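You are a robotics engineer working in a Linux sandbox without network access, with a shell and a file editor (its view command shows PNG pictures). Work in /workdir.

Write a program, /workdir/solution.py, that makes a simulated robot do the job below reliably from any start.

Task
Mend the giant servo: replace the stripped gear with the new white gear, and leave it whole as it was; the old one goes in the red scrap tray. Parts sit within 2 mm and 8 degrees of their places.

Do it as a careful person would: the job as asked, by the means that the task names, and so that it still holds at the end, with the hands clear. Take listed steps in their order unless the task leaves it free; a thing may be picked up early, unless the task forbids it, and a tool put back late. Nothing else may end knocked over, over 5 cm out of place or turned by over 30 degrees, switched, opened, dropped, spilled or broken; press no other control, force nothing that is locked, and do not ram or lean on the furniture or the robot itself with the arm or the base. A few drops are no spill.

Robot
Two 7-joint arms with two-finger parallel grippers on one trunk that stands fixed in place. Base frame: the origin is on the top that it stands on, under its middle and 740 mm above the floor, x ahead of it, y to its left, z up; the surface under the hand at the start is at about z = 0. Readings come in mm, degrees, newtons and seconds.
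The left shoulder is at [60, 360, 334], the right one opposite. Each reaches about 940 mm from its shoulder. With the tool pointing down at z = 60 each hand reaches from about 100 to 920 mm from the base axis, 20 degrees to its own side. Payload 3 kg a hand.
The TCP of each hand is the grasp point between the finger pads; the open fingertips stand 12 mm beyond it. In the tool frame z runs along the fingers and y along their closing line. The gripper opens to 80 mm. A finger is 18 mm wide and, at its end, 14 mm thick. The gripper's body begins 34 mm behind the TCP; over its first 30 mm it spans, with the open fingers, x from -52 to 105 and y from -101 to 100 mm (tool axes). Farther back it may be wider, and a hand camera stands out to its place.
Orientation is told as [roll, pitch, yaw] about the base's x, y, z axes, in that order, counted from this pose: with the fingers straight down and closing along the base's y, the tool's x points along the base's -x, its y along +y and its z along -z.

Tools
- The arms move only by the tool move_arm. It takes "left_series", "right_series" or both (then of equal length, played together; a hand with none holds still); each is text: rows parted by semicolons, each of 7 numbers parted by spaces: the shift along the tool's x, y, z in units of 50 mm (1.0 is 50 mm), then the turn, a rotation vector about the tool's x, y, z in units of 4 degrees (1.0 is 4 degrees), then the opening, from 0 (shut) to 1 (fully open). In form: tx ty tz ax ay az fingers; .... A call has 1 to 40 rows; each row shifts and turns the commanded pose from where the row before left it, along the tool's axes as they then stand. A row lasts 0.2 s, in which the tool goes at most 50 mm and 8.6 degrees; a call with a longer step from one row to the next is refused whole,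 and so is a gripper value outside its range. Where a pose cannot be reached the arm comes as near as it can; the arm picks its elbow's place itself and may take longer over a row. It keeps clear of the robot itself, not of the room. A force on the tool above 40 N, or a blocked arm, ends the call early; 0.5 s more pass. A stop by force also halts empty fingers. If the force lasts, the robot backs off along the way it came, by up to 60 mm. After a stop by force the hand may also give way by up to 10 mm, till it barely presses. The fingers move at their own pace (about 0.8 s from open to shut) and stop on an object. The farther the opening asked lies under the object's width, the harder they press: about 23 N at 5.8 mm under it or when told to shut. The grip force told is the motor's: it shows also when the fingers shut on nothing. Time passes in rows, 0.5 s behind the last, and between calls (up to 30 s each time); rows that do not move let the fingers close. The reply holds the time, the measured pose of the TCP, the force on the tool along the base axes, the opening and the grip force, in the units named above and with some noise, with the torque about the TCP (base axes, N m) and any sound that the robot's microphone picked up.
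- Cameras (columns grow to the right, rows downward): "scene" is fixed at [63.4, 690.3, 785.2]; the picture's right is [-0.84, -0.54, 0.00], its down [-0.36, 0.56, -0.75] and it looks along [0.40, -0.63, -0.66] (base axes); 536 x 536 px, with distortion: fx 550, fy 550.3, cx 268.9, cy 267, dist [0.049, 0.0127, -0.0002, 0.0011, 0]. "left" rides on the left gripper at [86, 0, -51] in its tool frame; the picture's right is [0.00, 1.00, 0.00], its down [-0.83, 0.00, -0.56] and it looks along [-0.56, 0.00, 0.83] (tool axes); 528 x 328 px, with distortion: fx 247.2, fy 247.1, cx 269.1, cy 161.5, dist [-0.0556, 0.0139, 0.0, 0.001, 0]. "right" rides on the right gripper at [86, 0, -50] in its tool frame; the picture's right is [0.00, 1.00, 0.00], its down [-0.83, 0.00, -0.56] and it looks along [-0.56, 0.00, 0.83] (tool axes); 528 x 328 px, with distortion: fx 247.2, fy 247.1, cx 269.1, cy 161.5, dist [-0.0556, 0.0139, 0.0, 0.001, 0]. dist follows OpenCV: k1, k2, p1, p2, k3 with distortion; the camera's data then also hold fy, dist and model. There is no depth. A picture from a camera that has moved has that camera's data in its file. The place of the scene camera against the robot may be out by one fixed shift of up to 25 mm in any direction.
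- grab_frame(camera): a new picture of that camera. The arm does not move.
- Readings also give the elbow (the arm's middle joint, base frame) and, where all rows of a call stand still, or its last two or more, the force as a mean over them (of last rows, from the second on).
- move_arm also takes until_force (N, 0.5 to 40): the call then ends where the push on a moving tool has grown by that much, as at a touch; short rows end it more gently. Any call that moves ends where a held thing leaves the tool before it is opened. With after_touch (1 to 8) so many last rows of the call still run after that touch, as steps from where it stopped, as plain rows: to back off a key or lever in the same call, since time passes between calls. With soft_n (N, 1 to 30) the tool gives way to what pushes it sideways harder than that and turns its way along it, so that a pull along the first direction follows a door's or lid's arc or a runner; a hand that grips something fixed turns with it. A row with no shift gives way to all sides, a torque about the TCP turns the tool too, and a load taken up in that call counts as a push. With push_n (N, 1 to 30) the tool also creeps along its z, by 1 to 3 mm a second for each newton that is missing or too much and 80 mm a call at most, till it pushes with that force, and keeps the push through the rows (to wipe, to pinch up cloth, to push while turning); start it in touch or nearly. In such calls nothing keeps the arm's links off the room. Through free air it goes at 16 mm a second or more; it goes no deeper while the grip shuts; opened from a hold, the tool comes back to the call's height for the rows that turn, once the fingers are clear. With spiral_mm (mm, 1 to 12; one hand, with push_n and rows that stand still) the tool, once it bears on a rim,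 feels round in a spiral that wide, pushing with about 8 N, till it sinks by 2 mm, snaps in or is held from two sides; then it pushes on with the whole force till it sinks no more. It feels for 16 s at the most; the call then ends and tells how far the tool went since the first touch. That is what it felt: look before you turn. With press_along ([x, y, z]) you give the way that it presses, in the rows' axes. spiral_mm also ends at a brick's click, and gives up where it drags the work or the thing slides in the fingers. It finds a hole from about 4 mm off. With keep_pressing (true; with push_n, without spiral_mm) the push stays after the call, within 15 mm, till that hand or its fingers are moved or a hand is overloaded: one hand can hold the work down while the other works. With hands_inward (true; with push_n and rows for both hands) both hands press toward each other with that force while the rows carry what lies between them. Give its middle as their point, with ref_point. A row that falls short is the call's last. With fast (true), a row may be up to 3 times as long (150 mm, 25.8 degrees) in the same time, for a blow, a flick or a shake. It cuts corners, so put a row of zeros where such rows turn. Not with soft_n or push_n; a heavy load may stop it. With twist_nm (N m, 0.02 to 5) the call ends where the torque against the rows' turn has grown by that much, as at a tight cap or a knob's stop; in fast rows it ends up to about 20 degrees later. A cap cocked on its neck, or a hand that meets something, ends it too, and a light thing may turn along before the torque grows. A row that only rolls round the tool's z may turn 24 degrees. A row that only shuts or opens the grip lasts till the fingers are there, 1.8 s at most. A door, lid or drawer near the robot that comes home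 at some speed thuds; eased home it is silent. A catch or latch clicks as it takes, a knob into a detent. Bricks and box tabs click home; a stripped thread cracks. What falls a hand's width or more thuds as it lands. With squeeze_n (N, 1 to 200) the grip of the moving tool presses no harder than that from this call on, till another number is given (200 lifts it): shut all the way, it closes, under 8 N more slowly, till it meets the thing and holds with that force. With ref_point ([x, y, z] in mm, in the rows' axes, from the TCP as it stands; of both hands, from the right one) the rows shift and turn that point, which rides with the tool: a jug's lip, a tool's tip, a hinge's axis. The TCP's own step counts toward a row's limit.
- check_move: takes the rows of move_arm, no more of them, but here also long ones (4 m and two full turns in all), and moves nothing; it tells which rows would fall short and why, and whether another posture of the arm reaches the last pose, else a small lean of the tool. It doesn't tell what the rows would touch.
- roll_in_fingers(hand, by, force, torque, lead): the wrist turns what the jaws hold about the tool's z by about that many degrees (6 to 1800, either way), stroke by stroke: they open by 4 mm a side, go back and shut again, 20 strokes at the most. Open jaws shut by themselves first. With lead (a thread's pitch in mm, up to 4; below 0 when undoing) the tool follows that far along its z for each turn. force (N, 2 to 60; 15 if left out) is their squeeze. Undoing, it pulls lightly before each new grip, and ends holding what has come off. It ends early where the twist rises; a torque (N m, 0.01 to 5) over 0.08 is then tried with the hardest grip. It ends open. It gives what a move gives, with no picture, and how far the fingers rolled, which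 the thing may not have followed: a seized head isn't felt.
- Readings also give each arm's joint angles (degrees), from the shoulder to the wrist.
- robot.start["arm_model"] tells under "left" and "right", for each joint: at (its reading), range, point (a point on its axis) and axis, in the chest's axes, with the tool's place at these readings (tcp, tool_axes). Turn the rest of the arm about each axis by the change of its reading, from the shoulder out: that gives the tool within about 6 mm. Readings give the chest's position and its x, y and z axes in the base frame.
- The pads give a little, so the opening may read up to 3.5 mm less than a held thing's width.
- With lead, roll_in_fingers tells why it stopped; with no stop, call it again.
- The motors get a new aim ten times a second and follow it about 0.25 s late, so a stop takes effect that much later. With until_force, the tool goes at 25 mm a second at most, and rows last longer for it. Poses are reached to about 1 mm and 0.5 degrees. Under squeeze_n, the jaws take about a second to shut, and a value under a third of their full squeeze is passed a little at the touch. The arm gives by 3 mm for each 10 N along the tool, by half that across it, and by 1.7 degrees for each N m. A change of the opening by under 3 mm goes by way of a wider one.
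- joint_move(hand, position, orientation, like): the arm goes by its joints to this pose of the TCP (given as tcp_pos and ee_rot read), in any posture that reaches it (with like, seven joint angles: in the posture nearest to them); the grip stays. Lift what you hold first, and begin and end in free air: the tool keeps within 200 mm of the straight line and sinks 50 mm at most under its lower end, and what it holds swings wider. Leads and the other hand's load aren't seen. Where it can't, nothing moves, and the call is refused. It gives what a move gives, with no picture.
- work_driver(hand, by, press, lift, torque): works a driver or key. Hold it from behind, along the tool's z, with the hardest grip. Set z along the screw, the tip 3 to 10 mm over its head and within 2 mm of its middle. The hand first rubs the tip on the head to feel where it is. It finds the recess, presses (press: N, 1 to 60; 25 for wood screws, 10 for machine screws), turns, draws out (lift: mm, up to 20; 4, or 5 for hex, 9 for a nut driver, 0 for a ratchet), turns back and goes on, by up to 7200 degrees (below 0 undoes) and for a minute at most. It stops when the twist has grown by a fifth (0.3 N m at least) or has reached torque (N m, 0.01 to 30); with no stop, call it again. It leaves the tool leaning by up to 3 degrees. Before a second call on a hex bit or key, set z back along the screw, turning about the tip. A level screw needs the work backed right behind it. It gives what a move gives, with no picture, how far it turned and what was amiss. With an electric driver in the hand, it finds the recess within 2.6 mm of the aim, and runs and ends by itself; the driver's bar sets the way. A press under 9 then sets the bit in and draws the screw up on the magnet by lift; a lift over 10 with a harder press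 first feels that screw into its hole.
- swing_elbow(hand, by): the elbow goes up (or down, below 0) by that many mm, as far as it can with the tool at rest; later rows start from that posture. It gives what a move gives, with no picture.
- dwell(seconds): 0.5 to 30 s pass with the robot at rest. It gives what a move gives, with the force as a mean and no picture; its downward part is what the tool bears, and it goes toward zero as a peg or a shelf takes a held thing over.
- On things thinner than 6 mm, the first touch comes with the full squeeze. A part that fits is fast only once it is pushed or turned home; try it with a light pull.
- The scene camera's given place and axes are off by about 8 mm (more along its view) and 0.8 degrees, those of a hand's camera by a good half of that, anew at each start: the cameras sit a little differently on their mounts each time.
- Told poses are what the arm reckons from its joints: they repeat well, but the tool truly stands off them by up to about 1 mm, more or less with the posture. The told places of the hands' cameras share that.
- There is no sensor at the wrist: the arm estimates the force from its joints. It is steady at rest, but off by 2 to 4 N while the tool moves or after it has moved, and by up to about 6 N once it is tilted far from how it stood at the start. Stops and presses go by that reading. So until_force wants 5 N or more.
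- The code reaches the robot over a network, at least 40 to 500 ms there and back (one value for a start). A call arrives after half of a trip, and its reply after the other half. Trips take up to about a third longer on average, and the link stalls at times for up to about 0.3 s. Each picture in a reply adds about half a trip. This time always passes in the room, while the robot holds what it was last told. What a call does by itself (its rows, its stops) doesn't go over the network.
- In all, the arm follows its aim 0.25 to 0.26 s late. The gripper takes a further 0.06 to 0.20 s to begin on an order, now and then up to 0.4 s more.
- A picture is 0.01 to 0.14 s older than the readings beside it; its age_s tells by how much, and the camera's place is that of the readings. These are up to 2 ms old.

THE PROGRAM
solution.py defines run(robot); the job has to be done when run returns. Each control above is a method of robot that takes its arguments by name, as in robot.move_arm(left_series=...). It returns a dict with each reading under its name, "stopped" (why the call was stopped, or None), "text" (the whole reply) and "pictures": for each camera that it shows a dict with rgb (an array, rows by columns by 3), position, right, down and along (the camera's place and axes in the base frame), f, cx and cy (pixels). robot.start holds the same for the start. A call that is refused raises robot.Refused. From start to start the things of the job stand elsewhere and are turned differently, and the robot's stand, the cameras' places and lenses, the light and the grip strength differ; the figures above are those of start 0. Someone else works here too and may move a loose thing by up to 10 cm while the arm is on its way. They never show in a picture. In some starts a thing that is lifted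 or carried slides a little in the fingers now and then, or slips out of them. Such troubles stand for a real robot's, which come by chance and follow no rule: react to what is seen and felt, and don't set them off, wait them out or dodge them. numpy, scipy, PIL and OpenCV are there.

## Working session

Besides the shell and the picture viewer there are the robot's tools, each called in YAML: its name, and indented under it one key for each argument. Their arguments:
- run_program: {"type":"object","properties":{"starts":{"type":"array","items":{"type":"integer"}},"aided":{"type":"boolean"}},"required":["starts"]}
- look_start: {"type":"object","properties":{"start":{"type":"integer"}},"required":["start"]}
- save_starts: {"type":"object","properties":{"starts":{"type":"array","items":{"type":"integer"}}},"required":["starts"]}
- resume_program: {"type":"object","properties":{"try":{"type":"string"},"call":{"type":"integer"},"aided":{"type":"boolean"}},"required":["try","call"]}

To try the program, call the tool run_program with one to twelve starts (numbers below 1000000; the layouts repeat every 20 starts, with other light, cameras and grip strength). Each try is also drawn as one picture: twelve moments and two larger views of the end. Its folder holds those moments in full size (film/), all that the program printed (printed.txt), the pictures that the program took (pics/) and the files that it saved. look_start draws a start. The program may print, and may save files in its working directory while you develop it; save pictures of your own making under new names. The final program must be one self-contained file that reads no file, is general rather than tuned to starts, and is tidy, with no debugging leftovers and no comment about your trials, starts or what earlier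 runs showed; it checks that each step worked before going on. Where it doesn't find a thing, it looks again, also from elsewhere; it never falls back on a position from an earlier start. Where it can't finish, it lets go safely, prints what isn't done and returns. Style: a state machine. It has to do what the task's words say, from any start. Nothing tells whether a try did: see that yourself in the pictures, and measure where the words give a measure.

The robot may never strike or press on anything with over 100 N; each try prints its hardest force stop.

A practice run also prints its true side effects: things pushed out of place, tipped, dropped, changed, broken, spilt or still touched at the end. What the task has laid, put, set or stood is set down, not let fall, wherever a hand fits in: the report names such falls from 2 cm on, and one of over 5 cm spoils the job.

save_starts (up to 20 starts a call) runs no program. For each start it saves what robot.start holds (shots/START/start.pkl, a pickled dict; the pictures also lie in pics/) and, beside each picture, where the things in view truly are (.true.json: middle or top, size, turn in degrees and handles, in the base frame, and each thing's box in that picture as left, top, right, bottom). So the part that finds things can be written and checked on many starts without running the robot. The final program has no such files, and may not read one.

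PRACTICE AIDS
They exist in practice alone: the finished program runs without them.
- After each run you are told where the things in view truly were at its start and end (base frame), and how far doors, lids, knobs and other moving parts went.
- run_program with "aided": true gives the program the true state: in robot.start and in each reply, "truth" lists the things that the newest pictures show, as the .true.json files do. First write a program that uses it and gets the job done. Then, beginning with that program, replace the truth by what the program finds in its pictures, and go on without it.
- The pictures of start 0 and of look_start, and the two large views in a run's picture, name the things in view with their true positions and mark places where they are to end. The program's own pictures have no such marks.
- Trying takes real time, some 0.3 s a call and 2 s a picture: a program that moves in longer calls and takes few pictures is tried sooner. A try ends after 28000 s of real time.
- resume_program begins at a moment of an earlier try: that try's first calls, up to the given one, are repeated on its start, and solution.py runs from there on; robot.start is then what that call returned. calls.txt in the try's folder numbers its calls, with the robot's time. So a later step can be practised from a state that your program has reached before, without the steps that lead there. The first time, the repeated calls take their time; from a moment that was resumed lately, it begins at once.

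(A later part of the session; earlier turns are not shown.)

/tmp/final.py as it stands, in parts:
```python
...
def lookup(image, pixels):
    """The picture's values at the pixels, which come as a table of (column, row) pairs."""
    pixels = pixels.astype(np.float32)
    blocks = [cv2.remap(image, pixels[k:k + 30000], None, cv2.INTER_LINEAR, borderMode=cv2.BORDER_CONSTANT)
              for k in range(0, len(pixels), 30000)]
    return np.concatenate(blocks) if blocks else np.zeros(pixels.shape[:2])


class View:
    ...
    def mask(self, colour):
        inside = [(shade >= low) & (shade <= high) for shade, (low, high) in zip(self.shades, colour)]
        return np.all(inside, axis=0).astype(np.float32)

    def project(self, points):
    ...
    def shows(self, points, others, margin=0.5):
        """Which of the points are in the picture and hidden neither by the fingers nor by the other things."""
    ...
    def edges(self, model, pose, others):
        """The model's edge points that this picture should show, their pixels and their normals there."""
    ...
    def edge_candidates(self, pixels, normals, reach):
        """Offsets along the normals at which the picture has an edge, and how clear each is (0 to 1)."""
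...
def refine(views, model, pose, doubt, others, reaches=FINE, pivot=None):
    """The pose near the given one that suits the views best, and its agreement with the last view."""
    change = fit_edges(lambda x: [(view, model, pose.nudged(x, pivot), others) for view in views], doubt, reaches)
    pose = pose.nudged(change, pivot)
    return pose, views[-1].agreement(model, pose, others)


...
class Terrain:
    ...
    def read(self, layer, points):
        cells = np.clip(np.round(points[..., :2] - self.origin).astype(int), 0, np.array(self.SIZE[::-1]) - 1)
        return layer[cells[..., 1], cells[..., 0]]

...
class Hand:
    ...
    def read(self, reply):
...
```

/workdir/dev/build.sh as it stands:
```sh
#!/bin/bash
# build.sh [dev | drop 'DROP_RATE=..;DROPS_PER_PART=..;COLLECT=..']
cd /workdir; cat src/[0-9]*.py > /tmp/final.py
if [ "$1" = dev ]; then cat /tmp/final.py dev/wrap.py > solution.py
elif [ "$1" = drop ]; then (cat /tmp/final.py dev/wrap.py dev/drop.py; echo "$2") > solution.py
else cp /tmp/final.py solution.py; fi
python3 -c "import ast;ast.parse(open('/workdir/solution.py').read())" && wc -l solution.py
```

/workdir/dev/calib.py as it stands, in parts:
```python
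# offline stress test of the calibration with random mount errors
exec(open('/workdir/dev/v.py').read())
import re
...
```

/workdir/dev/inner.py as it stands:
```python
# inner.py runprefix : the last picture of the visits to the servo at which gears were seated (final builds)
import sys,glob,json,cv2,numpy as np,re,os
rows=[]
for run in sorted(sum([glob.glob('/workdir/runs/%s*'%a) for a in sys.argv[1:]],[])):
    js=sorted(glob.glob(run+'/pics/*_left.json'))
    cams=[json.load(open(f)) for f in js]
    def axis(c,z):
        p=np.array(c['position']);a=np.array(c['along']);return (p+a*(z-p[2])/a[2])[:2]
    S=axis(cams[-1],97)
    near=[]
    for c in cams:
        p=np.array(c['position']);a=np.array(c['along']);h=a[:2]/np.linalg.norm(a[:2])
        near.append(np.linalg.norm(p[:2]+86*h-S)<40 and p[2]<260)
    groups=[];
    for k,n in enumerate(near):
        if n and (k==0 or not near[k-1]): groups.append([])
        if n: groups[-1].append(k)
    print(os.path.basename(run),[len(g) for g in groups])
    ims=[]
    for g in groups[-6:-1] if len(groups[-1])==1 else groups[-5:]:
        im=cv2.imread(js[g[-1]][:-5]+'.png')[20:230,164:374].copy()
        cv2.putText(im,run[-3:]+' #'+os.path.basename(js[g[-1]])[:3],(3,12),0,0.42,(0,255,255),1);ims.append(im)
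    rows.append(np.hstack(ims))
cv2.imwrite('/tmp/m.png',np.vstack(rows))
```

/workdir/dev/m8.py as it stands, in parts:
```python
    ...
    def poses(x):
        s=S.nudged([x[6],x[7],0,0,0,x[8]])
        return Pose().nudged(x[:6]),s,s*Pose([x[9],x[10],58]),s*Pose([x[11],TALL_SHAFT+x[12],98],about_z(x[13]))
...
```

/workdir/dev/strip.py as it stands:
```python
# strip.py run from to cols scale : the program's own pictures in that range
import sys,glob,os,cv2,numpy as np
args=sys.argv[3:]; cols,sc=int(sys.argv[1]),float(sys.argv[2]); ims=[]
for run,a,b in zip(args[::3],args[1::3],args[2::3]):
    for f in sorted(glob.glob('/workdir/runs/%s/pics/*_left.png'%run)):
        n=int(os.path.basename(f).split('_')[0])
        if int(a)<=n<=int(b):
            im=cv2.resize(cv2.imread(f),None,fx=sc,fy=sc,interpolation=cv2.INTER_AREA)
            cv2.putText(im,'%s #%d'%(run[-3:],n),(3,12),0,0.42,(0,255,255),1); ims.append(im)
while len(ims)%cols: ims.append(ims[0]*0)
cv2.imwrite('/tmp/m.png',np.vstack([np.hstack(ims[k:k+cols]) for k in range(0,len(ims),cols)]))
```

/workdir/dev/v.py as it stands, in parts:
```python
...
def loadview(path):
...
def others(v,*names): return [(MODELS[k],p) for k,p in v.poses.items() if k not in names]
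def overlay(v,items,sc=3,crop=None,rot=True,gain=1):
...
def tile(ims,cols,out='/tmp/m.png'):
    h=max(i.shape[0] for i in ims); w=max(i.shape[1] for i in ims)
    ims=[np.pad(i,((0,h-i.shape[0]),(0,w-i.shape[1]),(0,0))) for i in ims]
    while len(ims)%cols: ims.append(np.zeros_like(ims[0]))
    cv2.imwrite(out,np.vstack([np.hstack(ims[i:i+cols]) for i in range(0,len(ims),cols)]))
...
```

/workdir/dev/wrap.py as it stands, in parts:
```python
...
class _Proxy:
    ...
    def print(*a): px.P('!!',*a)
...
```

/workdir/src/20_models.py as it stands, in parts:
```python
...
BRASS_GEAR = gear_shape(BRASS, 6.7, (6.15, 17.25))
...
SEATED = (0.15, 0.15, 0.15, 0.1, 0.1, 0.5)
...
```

View /tmp/m.png

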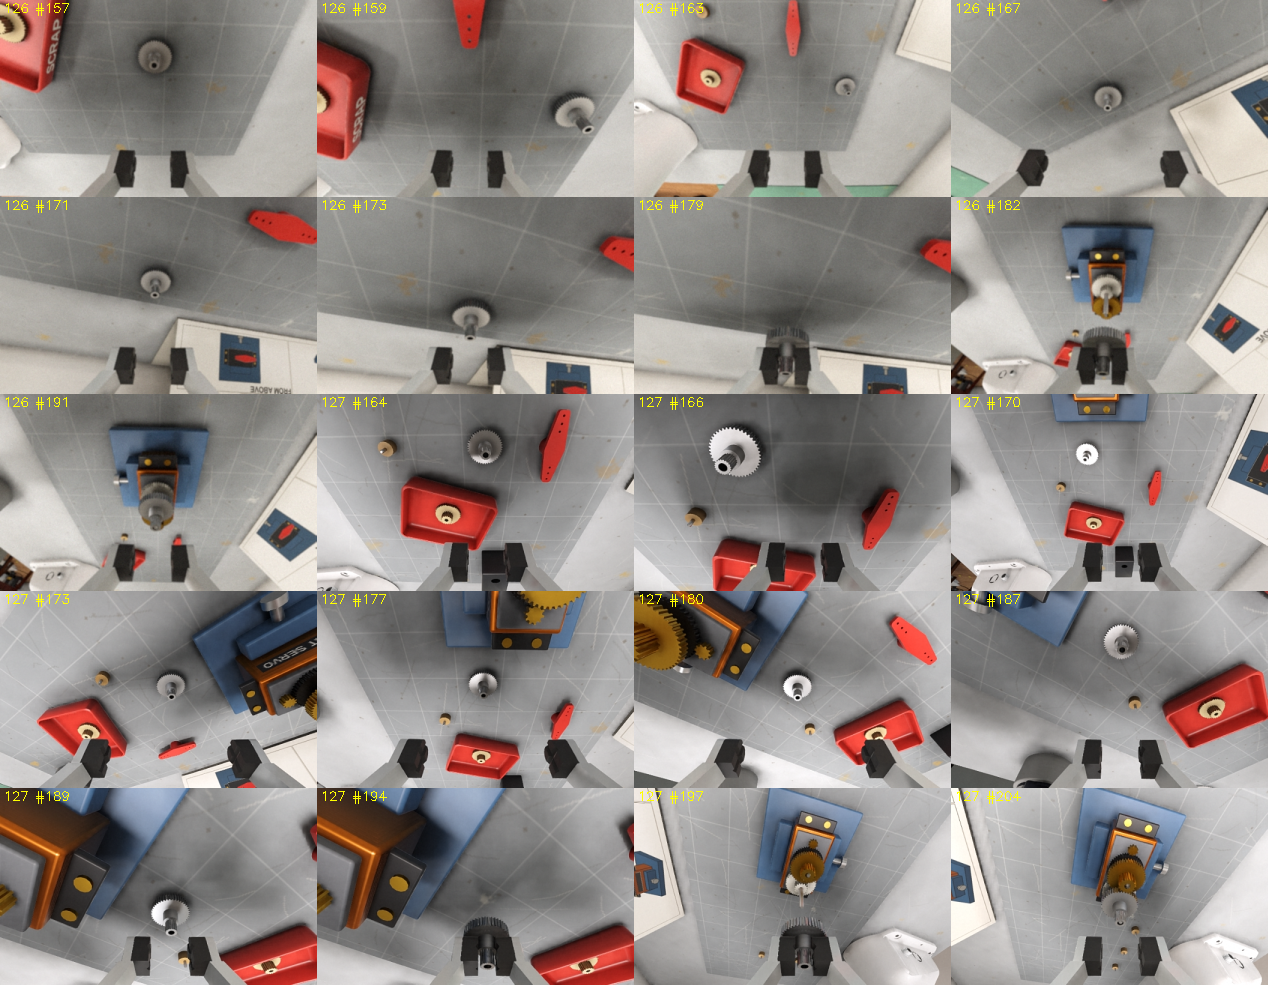

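run_program:
  starts: [130,131,132,133,134,135]

```text
start 130: the program ran to its end; ended at 259 s after 192 calls; force stops 0; side effects: none; picture: runs/034_start130/film.png
truly, at the start (base frame, mm): white gear middle [287.0, 30.0, 27.0], turned -90.0 degrees; gear cover middle [357.0, 190.0, 89.0], turned -90.0 degrees; red servo arm middle [357.0, 206.0, 117.0], turned -90.0 degrees; red scrap tray top [372.0, 0.0, 16.0], turned -176.0 degrees; red scrap tray middle [372.0, 0.0, 23.0], turned -176.0 degrees; servo leaflet middle [642.0, 169.0, 133.0], turned -90.0 degrees; clamped giant servo middle [357.0, 190.0, 66.0], turned -90.0 degrees; servo project board middle [357.0, 190.0, 14.0], turned -90.0 degrees
truly, at the end (base frame, mm): gear cover middle [357.0, 190.0, 89.0], turned -90.0 degrees; red servo arm middle [357.0, 206.0, 117.0], turned -90.0 degrees; stripped gear middle [373.0, 0.0, 23.0], turned -90.0 degrees; red scrap tray top [372.0, 0.0, 16.0], turned -176.0 degrees; clamped giant servo middle [357.0, 190.0, 66.0], turned -90.0 degrees; servo project board middle [357.0, 190.0, 14.0], turned -90.0 degrees; red scrap tray middle [372.0, 0.0, 23.0], turned -176.0 degrees; servo leaflet middle [642.0, 169.0, 133.0], turned -90.0 degrees; white signal plug middle [387.0, -592.0, 5.0], turned -90.0 degrees
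the output gear has shifted in the fingers
the servo arm has shifted in the fingers
the servo is mended

start 131: the program ran to its end; ended at 642 s after 388 calls; force stops 0; side effects: none; picture: runs/034_start131/film.png
truly, at the start (base frame, mm): white gear middle [287.0, -120.0, 27.0], turned -90.0 degrees; gear cover middle [357.0, 40.0, 89.0], turned -90.0 degrees; red servo arm middle [357.0, 56.0, 117.0], turned -90.0 degrees; red scrap tray top [405.0, -80.0, 16.0], turned 8.0 degrees; servo leaflet middle [646.0, 17.0, 133.0], turned -92.0 degrees; clamped giant servo middle [357.0, 40.0, 66.0], turned -90.0 degrees; red scrap tray middle [405.0, -80.0, 23.0], turned 8.0 degrees; servo project board middle [357.0, 40.0, 14.0], turned -90.0 degrees
truly, at the end (base frame, mm): gear cover middle [356.0, 41.0, 89.0], turned -90.0 degrees; red servo arm middle [356.0, 56.0, 117.0], turned -90.0 degrees; stripped gear middle [406.0, -81.0, 23.0], turned -110.0 degrees; red scrap tray top [405.0, -80.0, 16.0], turned 8.0 degrees; clamped giant servo middle [356.0, 41.0, 66.0], turned -90.0 degrees; servo project board middle [357.0, 40.0, 14.0], turned -90.0 degrees; red scrap tray middle [405.0, -80.0, 23.0], turned 8.0 degrees; servo leaflet middle [646.0, 17.0, 133.0], turned -92.0 degrees; white signal plug middle [387.0, -742.0, 5.0], turned -90.0 degrees
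GRASP: the fingers met something above the brass gear
GRASP: the fingers met something above the brass gear
the servo is mended

start 132: the program ran to its end; ended at 320 s after 191 calls; force stops 0; side effects: none; picture: runs/034_start132/film.png
truly, at the start (base frame, mm): white gear middle [237.0, -120.0, 27.0], turned -90.0 degrees; gear cover middle [307.0, 40.0, 89.0], turned -90.0 degrees; red servo arm middle [307.0, 56.0, 117.0], turned -90.0 degrees; red scrap tray top [353.0, -96.0, 16.0], turned 95.0 degrees; servo leaflet middle [595.0, 39.0, 133.0], turned -91.0 degrees; red scrap tray middle [353.0, -96.0, 23.0], turned 95.0 degrees; clamped giant servo middle [307.0, 40.0, 66.0], turned -90.0 degrees; servo project board middle [307.0, 40.0, 14.0], turned -90.0 degrees
truly, at the end (base frame, mm): gear cover middle [307.0, 41.0, 89.0], turned -90.0 degrees; red servo arm middle [307.0, 56.0, 117.0], turned -90.0 degrees; stripped gear middle [354.0, -96.0, 23.0], turned -110.0 degrees; red scrap tray top [353.0, -96.0, 16.0], turned 95.0 degrees; clamped giant servo middle [307.0, 41.0, 66.0], turned -90.0 degrees; servo project board middle [307.0, 40.0, 14.0], turned -90.0 degrees; red scrap tray middle [353.0, -96.0, 23.0], turned 95.0 degrees; servo leaflet middle [595.0, 39.0, 133.0], turned -91.0 degrees; white signal plug middle [337.0, -742.0, 5.0], turned -90.0 degrees
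the servo is mended

start 133: the program ran to its end; ended at 267 s after 191 calls; force stops 0; side effects: none; picture: runs/034_start133/film.png
truly, at the start (base frame, mm): white gear middle [287.0, -20.0, 27.0], turned -90.0 degrees; gear cover middle [357.0, 140.0, 89.0], turned -90.0 degrees; red servo arm middle [357.0, 156.0, 117.0], turned -90.0 degrees; red scrap tray top [387.0, -140.0, 16.0], turned -90.0 degrees; red scrap tray middle [387.0, -140.0, 23.0], turned -90.0 degrees; servo leaflet middle [641.0, 168.0, 133.0], turned -89.0 degrees; clamped giant servo middle [357.0, 140.0, 66.0], turned -90.0 degrees; servo project board middle [357.0, 140.0, 14.0], turned -90.0 degrees
truly, at the end (base frame, mm): gear cover middle [357.0, 141.0, 89.0], turned -90.0 degrees; red servo arm middle [357.0, 156.0, 117.0], turned -90.0 degrees; stripped gear middle [388.0, -141.0, 23.0], turned -110.0 degrees; red scrap tray top [387.0, -140.0, 16.0], turned -90.0 degrees; clamped giant servo middle [357.0, 141.0, 66.0], turned -90.0 degrees; servo project board middle [357.0, 140.0, 14.0], turned -90.0 degrees; servo leaflet middle [641.0, 168.0, 133.0], turned -89.0 degrees; red scrap tray middle [387.0, -140.0, 23.0], turned -90.0 degrees; white signal plug middle [387.0, -642.0, 5.0], turned -90.0 degrees
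the servo is mended

start 134: the program ran to its end; ended at 311 s after 197 calls; force stops 0; side effects: none; picture: runs/034_start134/film.png
truly, at the start (base frame, mm): white gear middle [287.0, 30.0, 27.0], turned -90.0 degrees; gear cover middle [357.0, 190.0, 89.0], turned -90.0 degrees; red servo arm middle [357.0, 206.0, 117.0], turned -90.0 degrees; red scrap tray top [293.0, -64.0, 16.0], turned -137.0 degrees; servo leaflet middle [650.0, 188.0, 133.0], turned -89.0 degrees; clamped giant servo middle [357.0, 190.0, 66.0], turned -90.0 degrees; servo project board middle [357.0, 190.0, 14.0], turned -90.0 degrees; red scrap tray middle [293.0, -64.0, 23.0], turned -137.0 degrees
truly, at the end (base frame, mm): gear cover middle [357.0, 190.0, 89.0], turned -90.0 degrees; red servo arm middle [357.0, 206.0, 117.0], turned -90.0 degrees; stripped gear middle [292.0, -61.0, 23.0], turned -89.0 degrees; red scrap tray top [293.0, -64.0, 16.0], turned -137.0 degrees; clamped giant servo middle [357.0, 190.0, 66.0], turned -90.0 degrees; servo project board middle [357.0, 190.0, 14.0], turned -90.0 degrees; servo leaflet middle [650.0, 188.0, 133.0], turned -89.0 degrees; red scrap tray middle [293.0, -64.0, 23.0], turned -137.0 degrees; white signal plug middle [387.0, -592.0, 5.0], turned -90.0 degrees
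the servo arm has shifted in the fingers
the servo is mended

start 135: the program ran to its end; ended at 327 s after 194 calls; force stops 0; side effects: none; picture: runs/034_start135/film.png
truly, at the start (base frame, mm): white gear middle [237.0, -70.0, 27.0], turned -90.0 degrees; gear cover middle [307.0, 90.0, 89.0], turned -90.0 degrees; red servo arm middle [307.0, 106.0, 117.0], turned -90.0 degrees; red scrap tray top [231.0, -160.0, 16.0], turned 178.0 degrees; servo leaflet middle [589.0, 90.0, 133.0], turned -90.0 degrees; clamped giant servo middle [307.0, 90.0, 66.0], turned -90.0 degrees; servo project board middle [307.0, 90.0, 14.0], turned -90.0 degrees
truly, at the end (base frame, mm): gear cover middle [307.0, 90.0, 89.0], turned -90.0 degrees; red servo arm middle [307.0, 106.0, 117.0], turned -90.0 degrees; stripped gear middle [230.0, -160.0, 23.0], turned -90.0 degrees; red scrap tray top [231.0, -160.0, 16.0], turned 178.0 degrees; clamped giant servo middle [307.0, 90.0, 66.0], turned -90.0 degrees; servo project board middle [307.0, 90.0, 14.0], turned -90.0 degrees; servo leaflet middle [589.0, 90.0, 133.0], turned -90.0 degrees; red scrap tray middle [231.0, -160.0, 23.0], turned 178.0 degrees; white signal plug middle [337.0, -692.0, 5.0], turned -90.0 degrees
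the servo is mended
```

```bash
cd /workdir; python3 dev/inner.py 034; cp /tmp/m.png /tmp/inner.png; ls runs/034_start131/pics/*_left.png | sed 's/.*\///; s/_left.png//' | tr '\n' ' '
```

```text
034_start130 [3, 2, 2, 2, 2, 2, 2, 2, 2, 2, 2, 1]
034_start131 [3, 2, 2, 2, 7, 10, 6, 5, 16, 5, 2, 2, 2, 2, 2, 2, 1]
034_start132 [3, 2, 2, 2, 2, 2, 2, 2, 2, 2, 2, 1]
034_start133 [3, 2, 2, 2, 2, 2, 2, 2, 2, 2, 2, 1]
034_start134 [3, 2, 2, 2, 2, 2, 2, 2, 2, 2, 2, 1]
034_start135 [3, 2, 2, 2, 2, 2, 2, 2, 2, 2, 2, 1]
000 006 009 011 014 016 020 025 029 034 038 043 047 052 056 061 064 069 073 076 080 083 087 091 094 098 101 105 109 112 115 119 122 126 129 132 136 139 143 146 149 153 156 160 163 171 174 178 181 184 188 191 194 198 201 204 207 211 214 218 221 224 232 235 238 242 245 248 252 255 258 261 265 268 271 274 278 281 284 287 290 294 299 302 306 310 314 317 319 324 328 331 334 338 341 348 352 354 358 361 367 371 373 377 380 388 392 394 398 401 409 413 415 419 422 427 430 433 
```

View /tmp/inner.png

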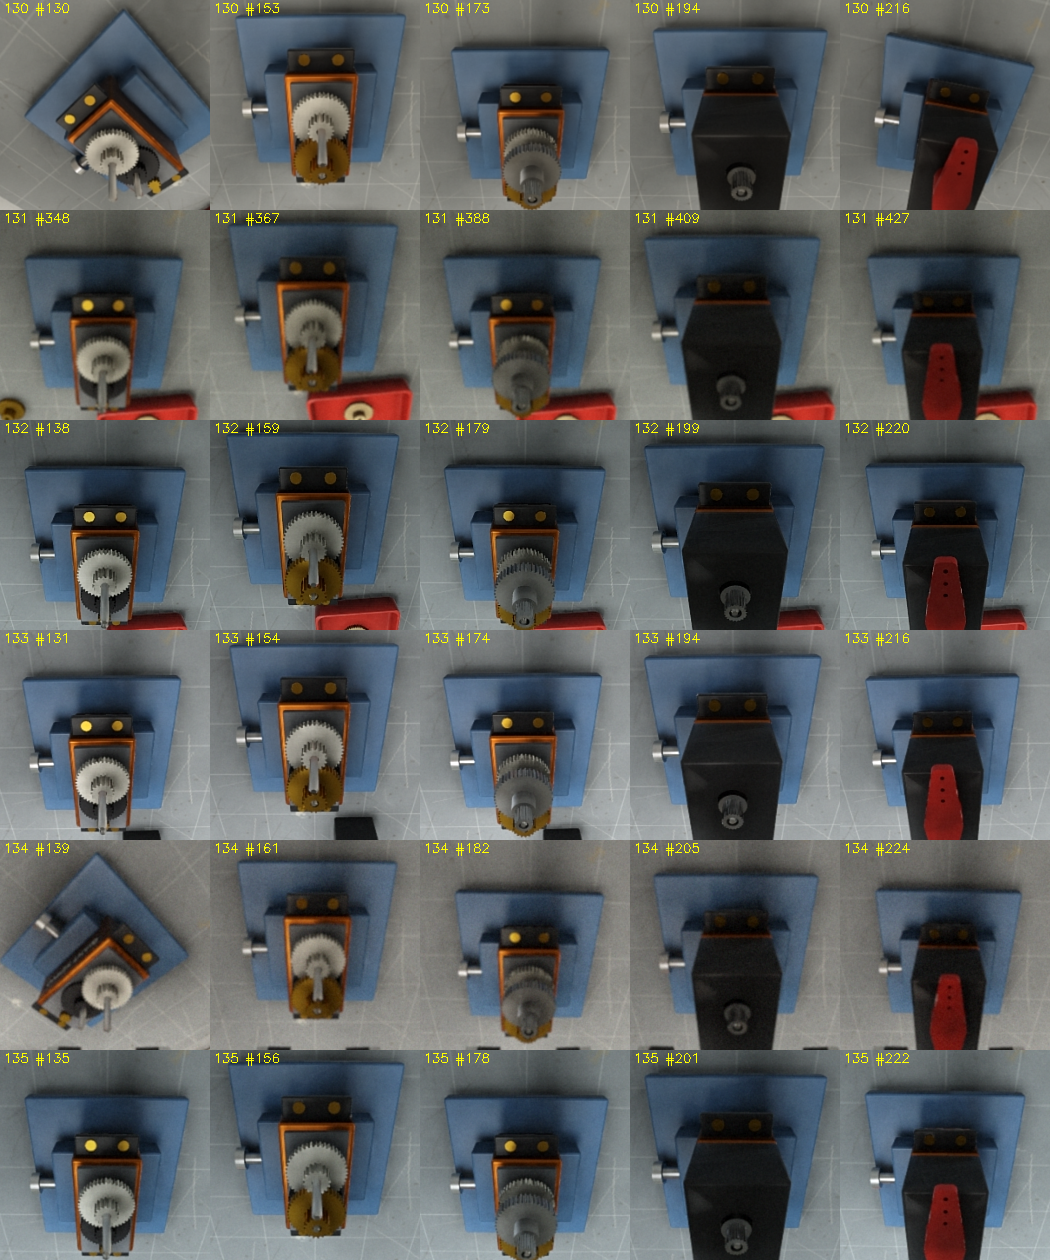

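```bash
cd /workdir && python3 dev/strip.py 4 0.6 034_start131 76 126; cat dev/wrap.py; cat dev/v.py
```

```text
# ======== dev wrapper (not part of the final program)
import pickle, time, builtins, traceback
_run = run
class _Proxy:
    def __init__(s, robot):
        s.robot=robot; s.start=robot.start; s.Refused=robot.Refused; s.f=open('log.txt','w'); s.n=0; s.truth={}; s.t=0; s.np=0
        s.note(robot.start)
    def note(s,r):
        for t in r.get('truth') or []:
            if 'centre' in t: s.truth[t['name']]=t
    def P(s,*a): builtins.print(*a,file=s.f,flush=True)
    def __getattr__(s,name):
        def call(**kw):
            r=getattr(s.robot,name)(**kw); s.n+=1; s.note(r)
            if name=='check_move':
                if 'every row' not in r['text']: s.P('   #%d check:'%s.n,r['text'][:150])
                return r
            s.t=r.get('time',s.t)
            if 'left_tcp_pos' in r: s.last={k:v for k,v in r.items() if k.startswith('left_')}
            ex=[l[:170] for l in r['text'].split('\n') if not l.startswith(('time','left_','right_','chest','left joints','right joints','stopped in','stops so far'))]
            if name=='move_arm':
                k=list(kw)[0]; side=k.split('_')[0]
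                s.P('   #%d t%.1f'%(s.n,s.t),side[0],'%dr'%(kw[k].count(';')+1),'U' if 'until_force' in kw else 'P' if 'push_n' in kw else ' ',r[side+'_tcp_pos'],r[side+'_ee_rot'],'F',r[side+'_ft_force'],'op',r[side+'_opening'],'gf',r[side+'_grasp_force'],'ey%d q%d'%(r[side+'_elbow'][1],r[side+'_joint angles'][2]),('STOP '+r['stopped'][:60]) if r['stopped'] else '',ex or '')
            if name=='joint_move': s.P('   #%d t%.1f straighten'%(s.n,s.t),r['left_tcp_pos'],r['left_joint angles'],ex or '')
            if name=='grab_frame':
                pickle.dump(dict(reply={**s.last,**r},state=_snapshot()),open('v%03d.pkl'%s.n,'wb')); s.P('   #%d picture'%s.n)
            return r
        return call
_M=[None]
def _snapshot():
    m=_M[0]; b=m.bench; f=lambda p: None if p is None else (p.p,p.R)
    return dict(mount=f(b.mount),board=f(b.board),hold=f(m.hold),part=m.part and m.part.name,stack=[p.name for p in b.stack],poses={t.name:f(t.pose) for t in (b.servo,b.tray,*b.parts)})
_NAMES={'servo':'clamped giant servo','servo arm':'red servo arm','scrap tray':'red scrap tray'}
def run(robot):
    global print, refine
    px=_Proxy(robot); m=_M[0]=Mender(px)
    def print(*a): px.P('!!',*a)
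    def err(t):
        T=px.truth.get(_NAMES.get(t.name,t.name))
        if T is None or t.pose is None: return ''
        c=t.pose(t.model.centre*[0,0,1])
        return '%s at %s yaw %.1f tilt %.1f | true %s z%s yaw %s tilt %s'%(t.name,np.round([c[0],c[1],t.model.lowest(t.pose)],1),t.pose.yaw,t.pose.tilt,T['centre'][:2],T['foot_top_z'][0],T['yaw']+90,T['tilt'])
    def traced(name,f):
        def g():
            px.P('==',name,m.part.name if m.part else '','t%.0f cpu%.0f'%(px.t,time.process_time()))
            try: return f()
            finally:
                if m.part and name not in('choose_step',): px.P('   ->',err(m.part),'hold',np.round(m.hold.p,2) if m.hold else '', 'servo',np.round(m.bench.servo.pose.p[:2],2),round(m.bench.servo.pose.yaw,2))
                if name=='calibrate': px.P('   mount',np.round(m.bench.mount.p,2),np.round(turn_vector(m.bench.mount.R),2),err(m.bench.servo))
                if name=='survey': px.P('   ',err(m.bench.tray),err(m.bench.white))
        return g
    for st in State:
        if st is not State.DONE: setattr(m,st.name.lower(),traced(st.name.lower(),getattr(m,st.name.lower())))
    _ag=View.agreement; names={id(v):k for k,v in globals().items() if isinstance(v,Model)}; line=[]
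    def ag(self,model,pose,others):
        a=_ag(self,model,pose,others); line.append('%s %.2f'%(names.get(id(model),'?')[:5].lower(),a)); return a
    View.agreement=ag; _P=px.P
    def P(*a):
        if line: _P('      ag:',', '.join(line)); line.clear()
        _P(*a)
    px.P=P
    try: m.run()
    except Exception: px.P('!! CRASH',traceback.format_exc()); builtins.print('CRASH',traceback.format_exc()[-400:])
    px.P('== end t%.0f'%px.t)
import sys,glob,pickle,math,time,os
def _load(*names):
    for n in names: exec(compile(open(n).read(),n,'exec'),globals())
_load(*sorted(glob.glob('/workdir/src/[0-9]*.py')))
MODELS={'servo':SERVO,'scrap tray':TRAY,'stripped gear':STRIPPED_GEAR,'white gear':WHITE_GEAR,'brass gear':BRASS_GEAR,'output gear':OUTPUT_GEAR,'gear cover':COVER,'servo arm':ARM}
def loadview(path):
    d=pickle.load(open(path,'rb'))
    if 'reply' in d:
        r=d['reply']; pic=r['pictures']['left']
        v=View(pic,Pose(r['left_tcp_pos'],Rotation.from_euler('xyz',r['left_ee_rot'],degrees=True).as_matrix()@DOWN),r['left_opening']); v.truth=r.get('truth'); v.state=st=d['state']
        v.mounted(Pose(*st['mount'])); v.poses={k:Pose(*p) for k,p in st['poses'].items() if p is not None}
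        v.hold=Pose(*st['hold']) if st['hold'] else None
        if v.hold: v.poses[st['part']]=v.tool*v.hold
    else:
        pic=d['pic']; v=View(pic,Pose(d['pos'],d['R']),d['opening']); v.truth=d.get('truth')
    v.rgb=pic['rgb']; v.name='/'.join(path.split('/')[-2:])[:-4]; return v
def others(v,*names): return [(MODELS[k],p) for k,p in v.poses.items() if k not in names]
def overlay(v,items,sc=3,crop=None,rot=True,gain=1):
    im=cv2.resize(np.clip(v.rgb[:,:,::-1]*float(gain),0,255).astype(np.uint8),None,fx=sc,fy=sc,interpolation=cv2.INTER_CUBIC); allp=[np.zeros((0,2))]
    for m,p,o in items:
        idx,px,nr=v.edges(m,p,o); allp.append(px)
        for q in px: cv2.circle(im,tuple(np.round(((q+0.5)*sc-0.5)*16).astype(int).tolist()),12,(0,255,0),-1,cv2.LINE_AA,4)
    c=np.vstack(allp)
    if crop and len(c):
        c=((c.min(0)+c.max(0))/2*sc).astype(int); w,h=crop
        x0=int(np.clip(c[0]-w//2,0,max(0,im.shape[1]-w))); y0=int(np.clip(c[1]-h//2,0,max(0,im.shape[0]-h))); im=im[y0:y0+h,x0:x0+w]
    im=np.ascontiguousarray(im[::-1,::-1] if rot else im)
    cv2.putText(im,getattr(v,'name',''),(3,14),0,0.5,(0,255,255),1)
    return im
def tile(ims,cols,out='/tmp/m.png'):
    h=max(i.shape[0] for i in ims); w=max(i.shape[1] for i in ims)
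    ims=[np.pad(i,((0,h-i.shape[0]),(0,w-i.shape[1]),(0,0))) for i in ims]
    while len(ims)%cols: ims.append(np.zeros_like(ims[0]))
    cv2.imwrite(out,np.vstack([np.hstack(ims[i:i+cols]) for i in range(0,len(ims),cols)]))
np.set_printoptions(precision=2,suppress=True,linewidth=170)
```

View /tmp/m.png

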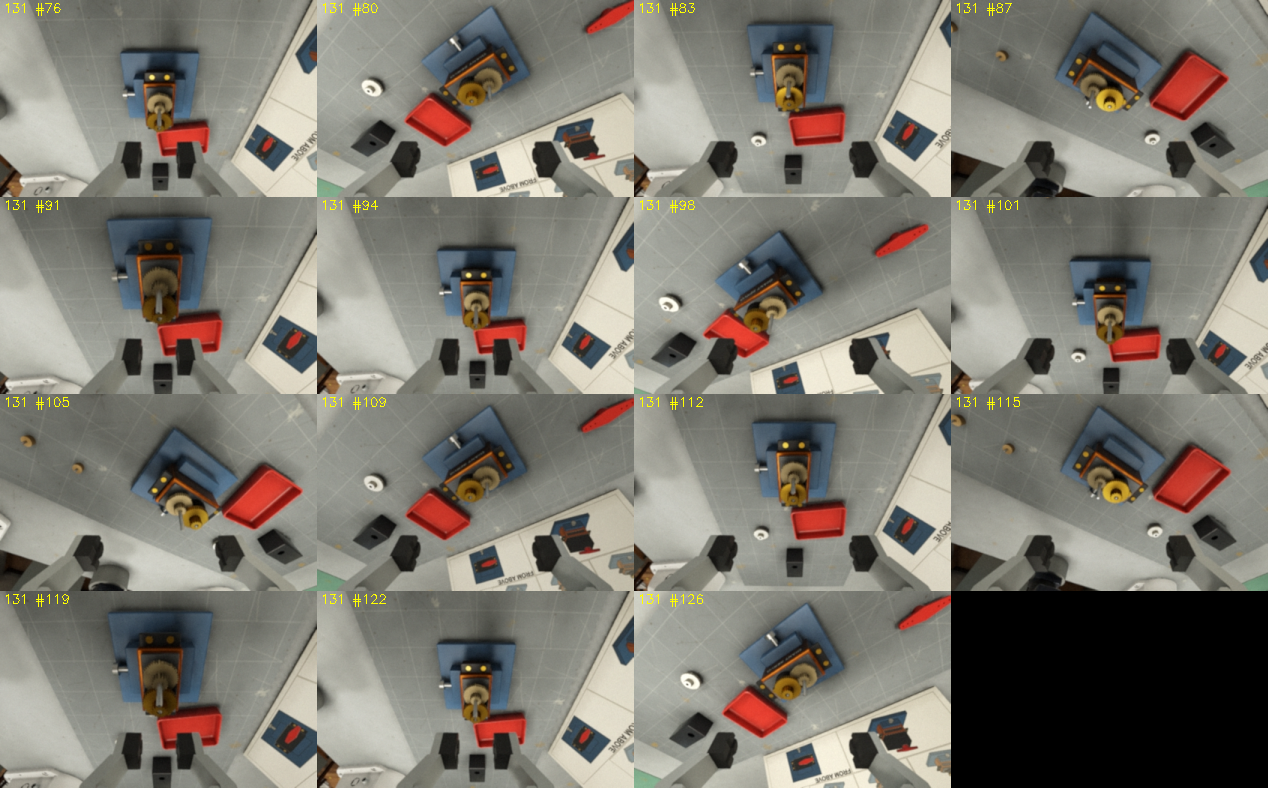

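```bash
cd /workdir && dev/build.sh dev
```

```text
1650 solution.py
```

run_program:
  starts: [131]
  aided: true

```text
start 131: the program ran to its end; ended at 435 s after 266 calls; force stops 0; side effects: none; picture: runs/035_start131/film.png
truly, at the start (base frame, mm): white gear middle [287.0, -120.0, 27.0], turned -90.0 degrees; gear cover middle [357.0, 40.0, 89.0], turned -90.0 degrees; red servo arm middle [357.0, 56.0, 117.0], turned -90.0 degrees; red scrap tray top [405.0, -80.0, 16.0], turned 8.0 degrees; servo leaflet middle [646.0, 17.0, 133.0], turned -92.0 degrees; clamped giant servo middle [357.0, 40.0, 66.0], turned -90.0 degrees; red scrap tray middle [405.0, -80.0, 23.0], turned 8.0 degrees; servo project board middle [357.0, 40.0, 14.0], turned -90.0 degrees
truly, at the end (base frame, mm): gear cover middle [357.0, 40.0, 89.0], turned -89.0 degrees; red servo arm middle [357.0, 56.0, 117.0], turned -90.0 degrees; stripped gear middle [405.0, -80.0, 23.0], turned -125.0 degrees; red scrap tray top [405.0, -80.0, 16.0], turned 8.0 degrees; clamped giant servo middle [357.0, 40.0, 66.0], turned -90.0 degrees; servo project board middle [357.0, 40.0, 14.0], turned -90.0 degrees; red scrap tray middle [405.0, -80.0, 23.0], turned 8.0 degrees; servo leaflet middle [646.0, 17.0, 133.0], turned -92.0 degrees; white signal plug middle [387.0, -742.0, 5.0], turned -90.0 degrees
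```

```bash
cd /workdir && grep -n -v "^   #.* t[0-9]" runs/035_start131/log.txt | cut -c1-230 | awk '/approach brass/{f=1} f' | head -70
```

```text
106:== approach brass gear t99 cpu8
108:   #59 picture
109:      ag: tray 0.86, servo 0.67, brass 0.40, brass 0.40
110:   -> brass gear at [357.6  34.1  85.3] yaw 0.3 tilt 0.0 | true [357.0, 34.0] z85.0 yaw 0.0 tilt 0 hold  servo [357.55  39.6 ] 0.28
111:== search brass gear t103 cpu8
113:   #62 picture
114:      ag: brass 0.58, brass 0.64, brass 0.00, brass 0.51, brass 0.55, brass 0.51, brass 0.53, brass 0.50, brass 0.56, brass 0.33, brass 0.46, brass 0.29, brass 0.55, brass 0.00, brass 0.00, brass 0.00, brass 0.00, brass 0.00, 
116:   #65 picture
117:      ag: arm 0.68
119:   #68 picture
121:   #71 picture
122:      ag: brass 0.14, brass 0.18, brass 0.11, brass 0.14, brass 0.60, brass 0.48, brass 0.57, brass 0.60, brass 0.60, brass 0.49, brass 0.57, brass 0.60, brass 0.53, brass 0.33, brass 0.58, brass 0.53, brass 0.29, brass 0.14, 
124:   #74 picture
125:      ag: arm 0.66
127:   #77 picture
129:   #80 picture
130:      ag: tray 0.88, brass 0.69, brass 0.72, brass 0.62, brass 0.69, brass 0.45, brass 0.49, brass 0.45, brass 0.45, brass 0.38, brass 0.43, brass 0.42, brass 0.38, brass 0.45, brass 0.50, brass 0.46, brass 0.45, brass 0.71, b
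131:   -> brass gear at [357.2  33.9  85.4] yaw -0.6 tilt 0.0 | true [357.0, 34.0] z85.0 yaw 0.0 tilt 0 hold  servo [357.55  39.6 ] 0.28
132:== approach brass gear t136 cpu20
134:   #83 picture
135:      ag: tray 0.87, servo 0.65, brass 0.42, brass 0.42
136:   -> brass gear at [357.4  34.   85.3] yaw 0.2 tilt 0.0 | true [357.0, 34.0] z85.0 yaw 0.0 tilt 0 hold  servo [357.35  39.59] 0.24
137:== search brass gear t145 cpu20
139:   #86 picture
140:      ag: brass 0.61, brass 0.56, brass 0.58, brass 0.45, brass 0.55, brass 0.61, brass 0.00, brass 0.38, brass 0.55, brass 0.40, brass 0.54, brass 0.40, brass 0.00, brass 0.59, brass 0.00, brass 0.00, brass 0.00, brass 0.00, 
142:   #89 picture
143:      ag: arm 0.66
145:   #92 picture
147:   #95 picture
148:      ag: brass 0.17, brass 0.19, brass 0.12, brass 0.17, brass 0.60, brass 0.44, brass 0.67, brass 0.60, brass 0.49, brass 0.40, brass 0.44, brass 0.49, brass 0.51, brass 0.54, brass 0.59, brass 0.51, brass 0.12, brass 0.21, 
150:   #98 picture
151:      ag: arm 0.68
153:   #101 picture
155:   #104 picture
156:      ag: tray 0.88, brass 0.71, brass 0.71, brass 0.60, brass 0.71, brass 0.47, brass 0.45, brass 0.42, brass 0.47, brass 0.45, brass 0.40, brass 0.34, brass 0.45, brass 0.43, brass 0.37, brass 0.52, brass 0.43, brass 0.72, b
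157:   -> brass gear at [357.2  34.   85.6] yaw -179.7 tilt 0.0 | true [357.0, 34.0] z85.0 yaw 0.0 tilt 0 hold  servo [357.35  39.59] 0.24
158:== approach brass gear t178 cpu32
160:   #107 picture
161:      ag: tray 0.87, servo 0.65, brass 0.40, brass 0.41
162:   -> brass gear at [357.3  34.   85.3] yaw 0.1 tilt 0.0 | true [357.0, 34.0] z85.0 yaw 0.0 tilt 0 hold  servo [357.27  39.6 ] 0.15
163:== search brass gear t187 cpu32
165:   #110 picture
166:      ag: brass 0.60, brass 0.67, brass 0.50, brass 0.00, brass 0.56, brass 0.50, brass 0.57, brass 0.00, brass 0.00, brass 0.47, brass 0.00, brass 0.42, brass 0.45, brass 0.59, brass 0.58, brass 0.56, brass 0.00, brass 0.00, 
168:   #113 picture
169:      ag: arm 0.67
171:   #116 picture
173:   #119 picture
174:      ag: brass 0.15, brass 0.15, brass 0.09, brass 0.15, brass 0.54, brass 0.41, brass 0.51, brass 0.54, brass 0.53, brass 0.40, brass 0.50, brass 0.53, brass 0.43, brass 0.33, brass 0.38, brass 0.43, brass 0.18, brass 0.24, 
176:   #122 picture
177:      ag: arm 0.66
179:   #125 picture
181:   #128 picture
182:      ag: brass 0.72, brass 0.72, brass 0.64, brass 0.72, brass 0.48, brass 0.48, brass 0.49, brass 0.48, brass 0.47, brass 0.52, brass 0.48, brass 0.47, brass 0.42, brass 0.39, brass 0.51, brass 0.42, brass 0.72, brass 0.72, 
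183:   -> brass gear at [357.2  33.9  85.6] yaw 0.2 tilt 0.0 | true [357.0, 34.0] z85.0 yaw 0.0 tilt 0 hold  servo [357.27  39.6 ] 0.15
184:== approach brass gear t219 cpu43
186:   #131 picture
187:      ag: tray 0.86, servo 0.67, brass 0.43, brass 0.44
188:   -> brass gear at [357.4  33.9  85.3] yaw 0.1 tilt 0.0 | true [357.0, 34.0] z85.0 yaw 0.0 tilt 0 hold  servo [357.37  39.45] 0.12
189:== grasp brass gear t227 cpu43
192:   -> brass gear at [357.4  33.9  85.3] yaw 0.1 tilt 0.0 | true [357.0, 34.0] z85.0 yaw 0.0 tilt 0 hold [-0.22  0.   20.29] servo [357.37  39.45] 0.12
193:== lift brass gear t233 cpu43
195:   #135 picture
196:      ag: brass 0.79, brass 0.73, brass 0.77, brass 0.79
197:   -> brass gear at [357.5  33.8 134.2] yaw 0.1 tilt 0.1 | true [357.0, 34.0] z134.0 yaw 0.0 tilt 0 hold [-0.27  0.3  20.3 ] servo [357.37  39.45] 0.12
198:== park brass gear t235 cpu43
200:   #138 picture
201:      ag: brass 0.69, brass 0.71, brass 0.69, brass 0.61
204:   -> brass gear at [257.3 -59.6  12.3] yaw 0.1 tilt 0.2 | true [257.0, -60.0] z12.0 yaw -11.0 tilt 0 hold  servo [357.37  39.45] 0.12
205:== check brass gear t244 cpu44
207:   #142 picture
```

```bash
cd /workdir && cat > /tmp/t.py <<'E'
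exec(open('/workdir/dev/v.py').read())
def parts(v,model,pose,oth):
    index,pixels,normals=v.edges(model,pose,oth)
    inside=pose(model.inside); inside=inside[v.shows(inside,oth,0.0)]
    off,cl=v.edge_candidates(pixels,normals,3)
    found=(cl*np.exp(-0.5*(off/1.1)**2)).max(1)
    col=lookup(v.mask(model.colour),v.project(inside)[None]).mean()
    return len(index),np.average(found,weights=np.minimum(model.trust[index],2)),col
ims=[]
for n in (59,83):
    v=loadview('/workdir/runs/035_start131/v%03d.pkl'%n)
    p=v.poses['brass gear']; o=others(v,'brass gear')
    p,a=refine([v],BRASS_GEAR,p,SEATED,o)
    print(n,a,parts(v,BRASS_GEAR,p,o))
    ims+=[overlay(v,[(BRASS_GEAR,p,o)],5,(480,480)),overlay(v,[(BRASS_GEAR,p,o)],5,(480,480),gain=2.5)]
tile(ims,2)
E
python3 /tmp/t.py; ls -d runs/*/ | wc -l; for r in runs/0[23]*; do [ -f $r/log.txt ] && echo -n "$(basename $r) "; done
```

```text
59 0.4008528135979683 (69, np.float64(0.4008528135979683), np.float32(0.8728198))
83 0.42926348269527626 (69, np.float64(0.42926348269527626), np.float32(0.80783916))
107
021_start21 021_start22 021_start23 021_start25 021_start26 021_start27 021_start29 021_start30 021_start32 021_start33 023_start21 023_start27 023_start32 023_start33 023_start34 023_start35 023_start36 023_start38 024_start41 024_start42 024_start44 024_start50 027_start42 027_start44 027_start46 028_start44 028_start46 029_start46 029_start51 029_start53 029_start54 030_start44 030_start46 030_start55 030_start56 030_start57 030_start58 032_start55 032_start56 032_start57 032_start59 032_start60 035_start131 
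```

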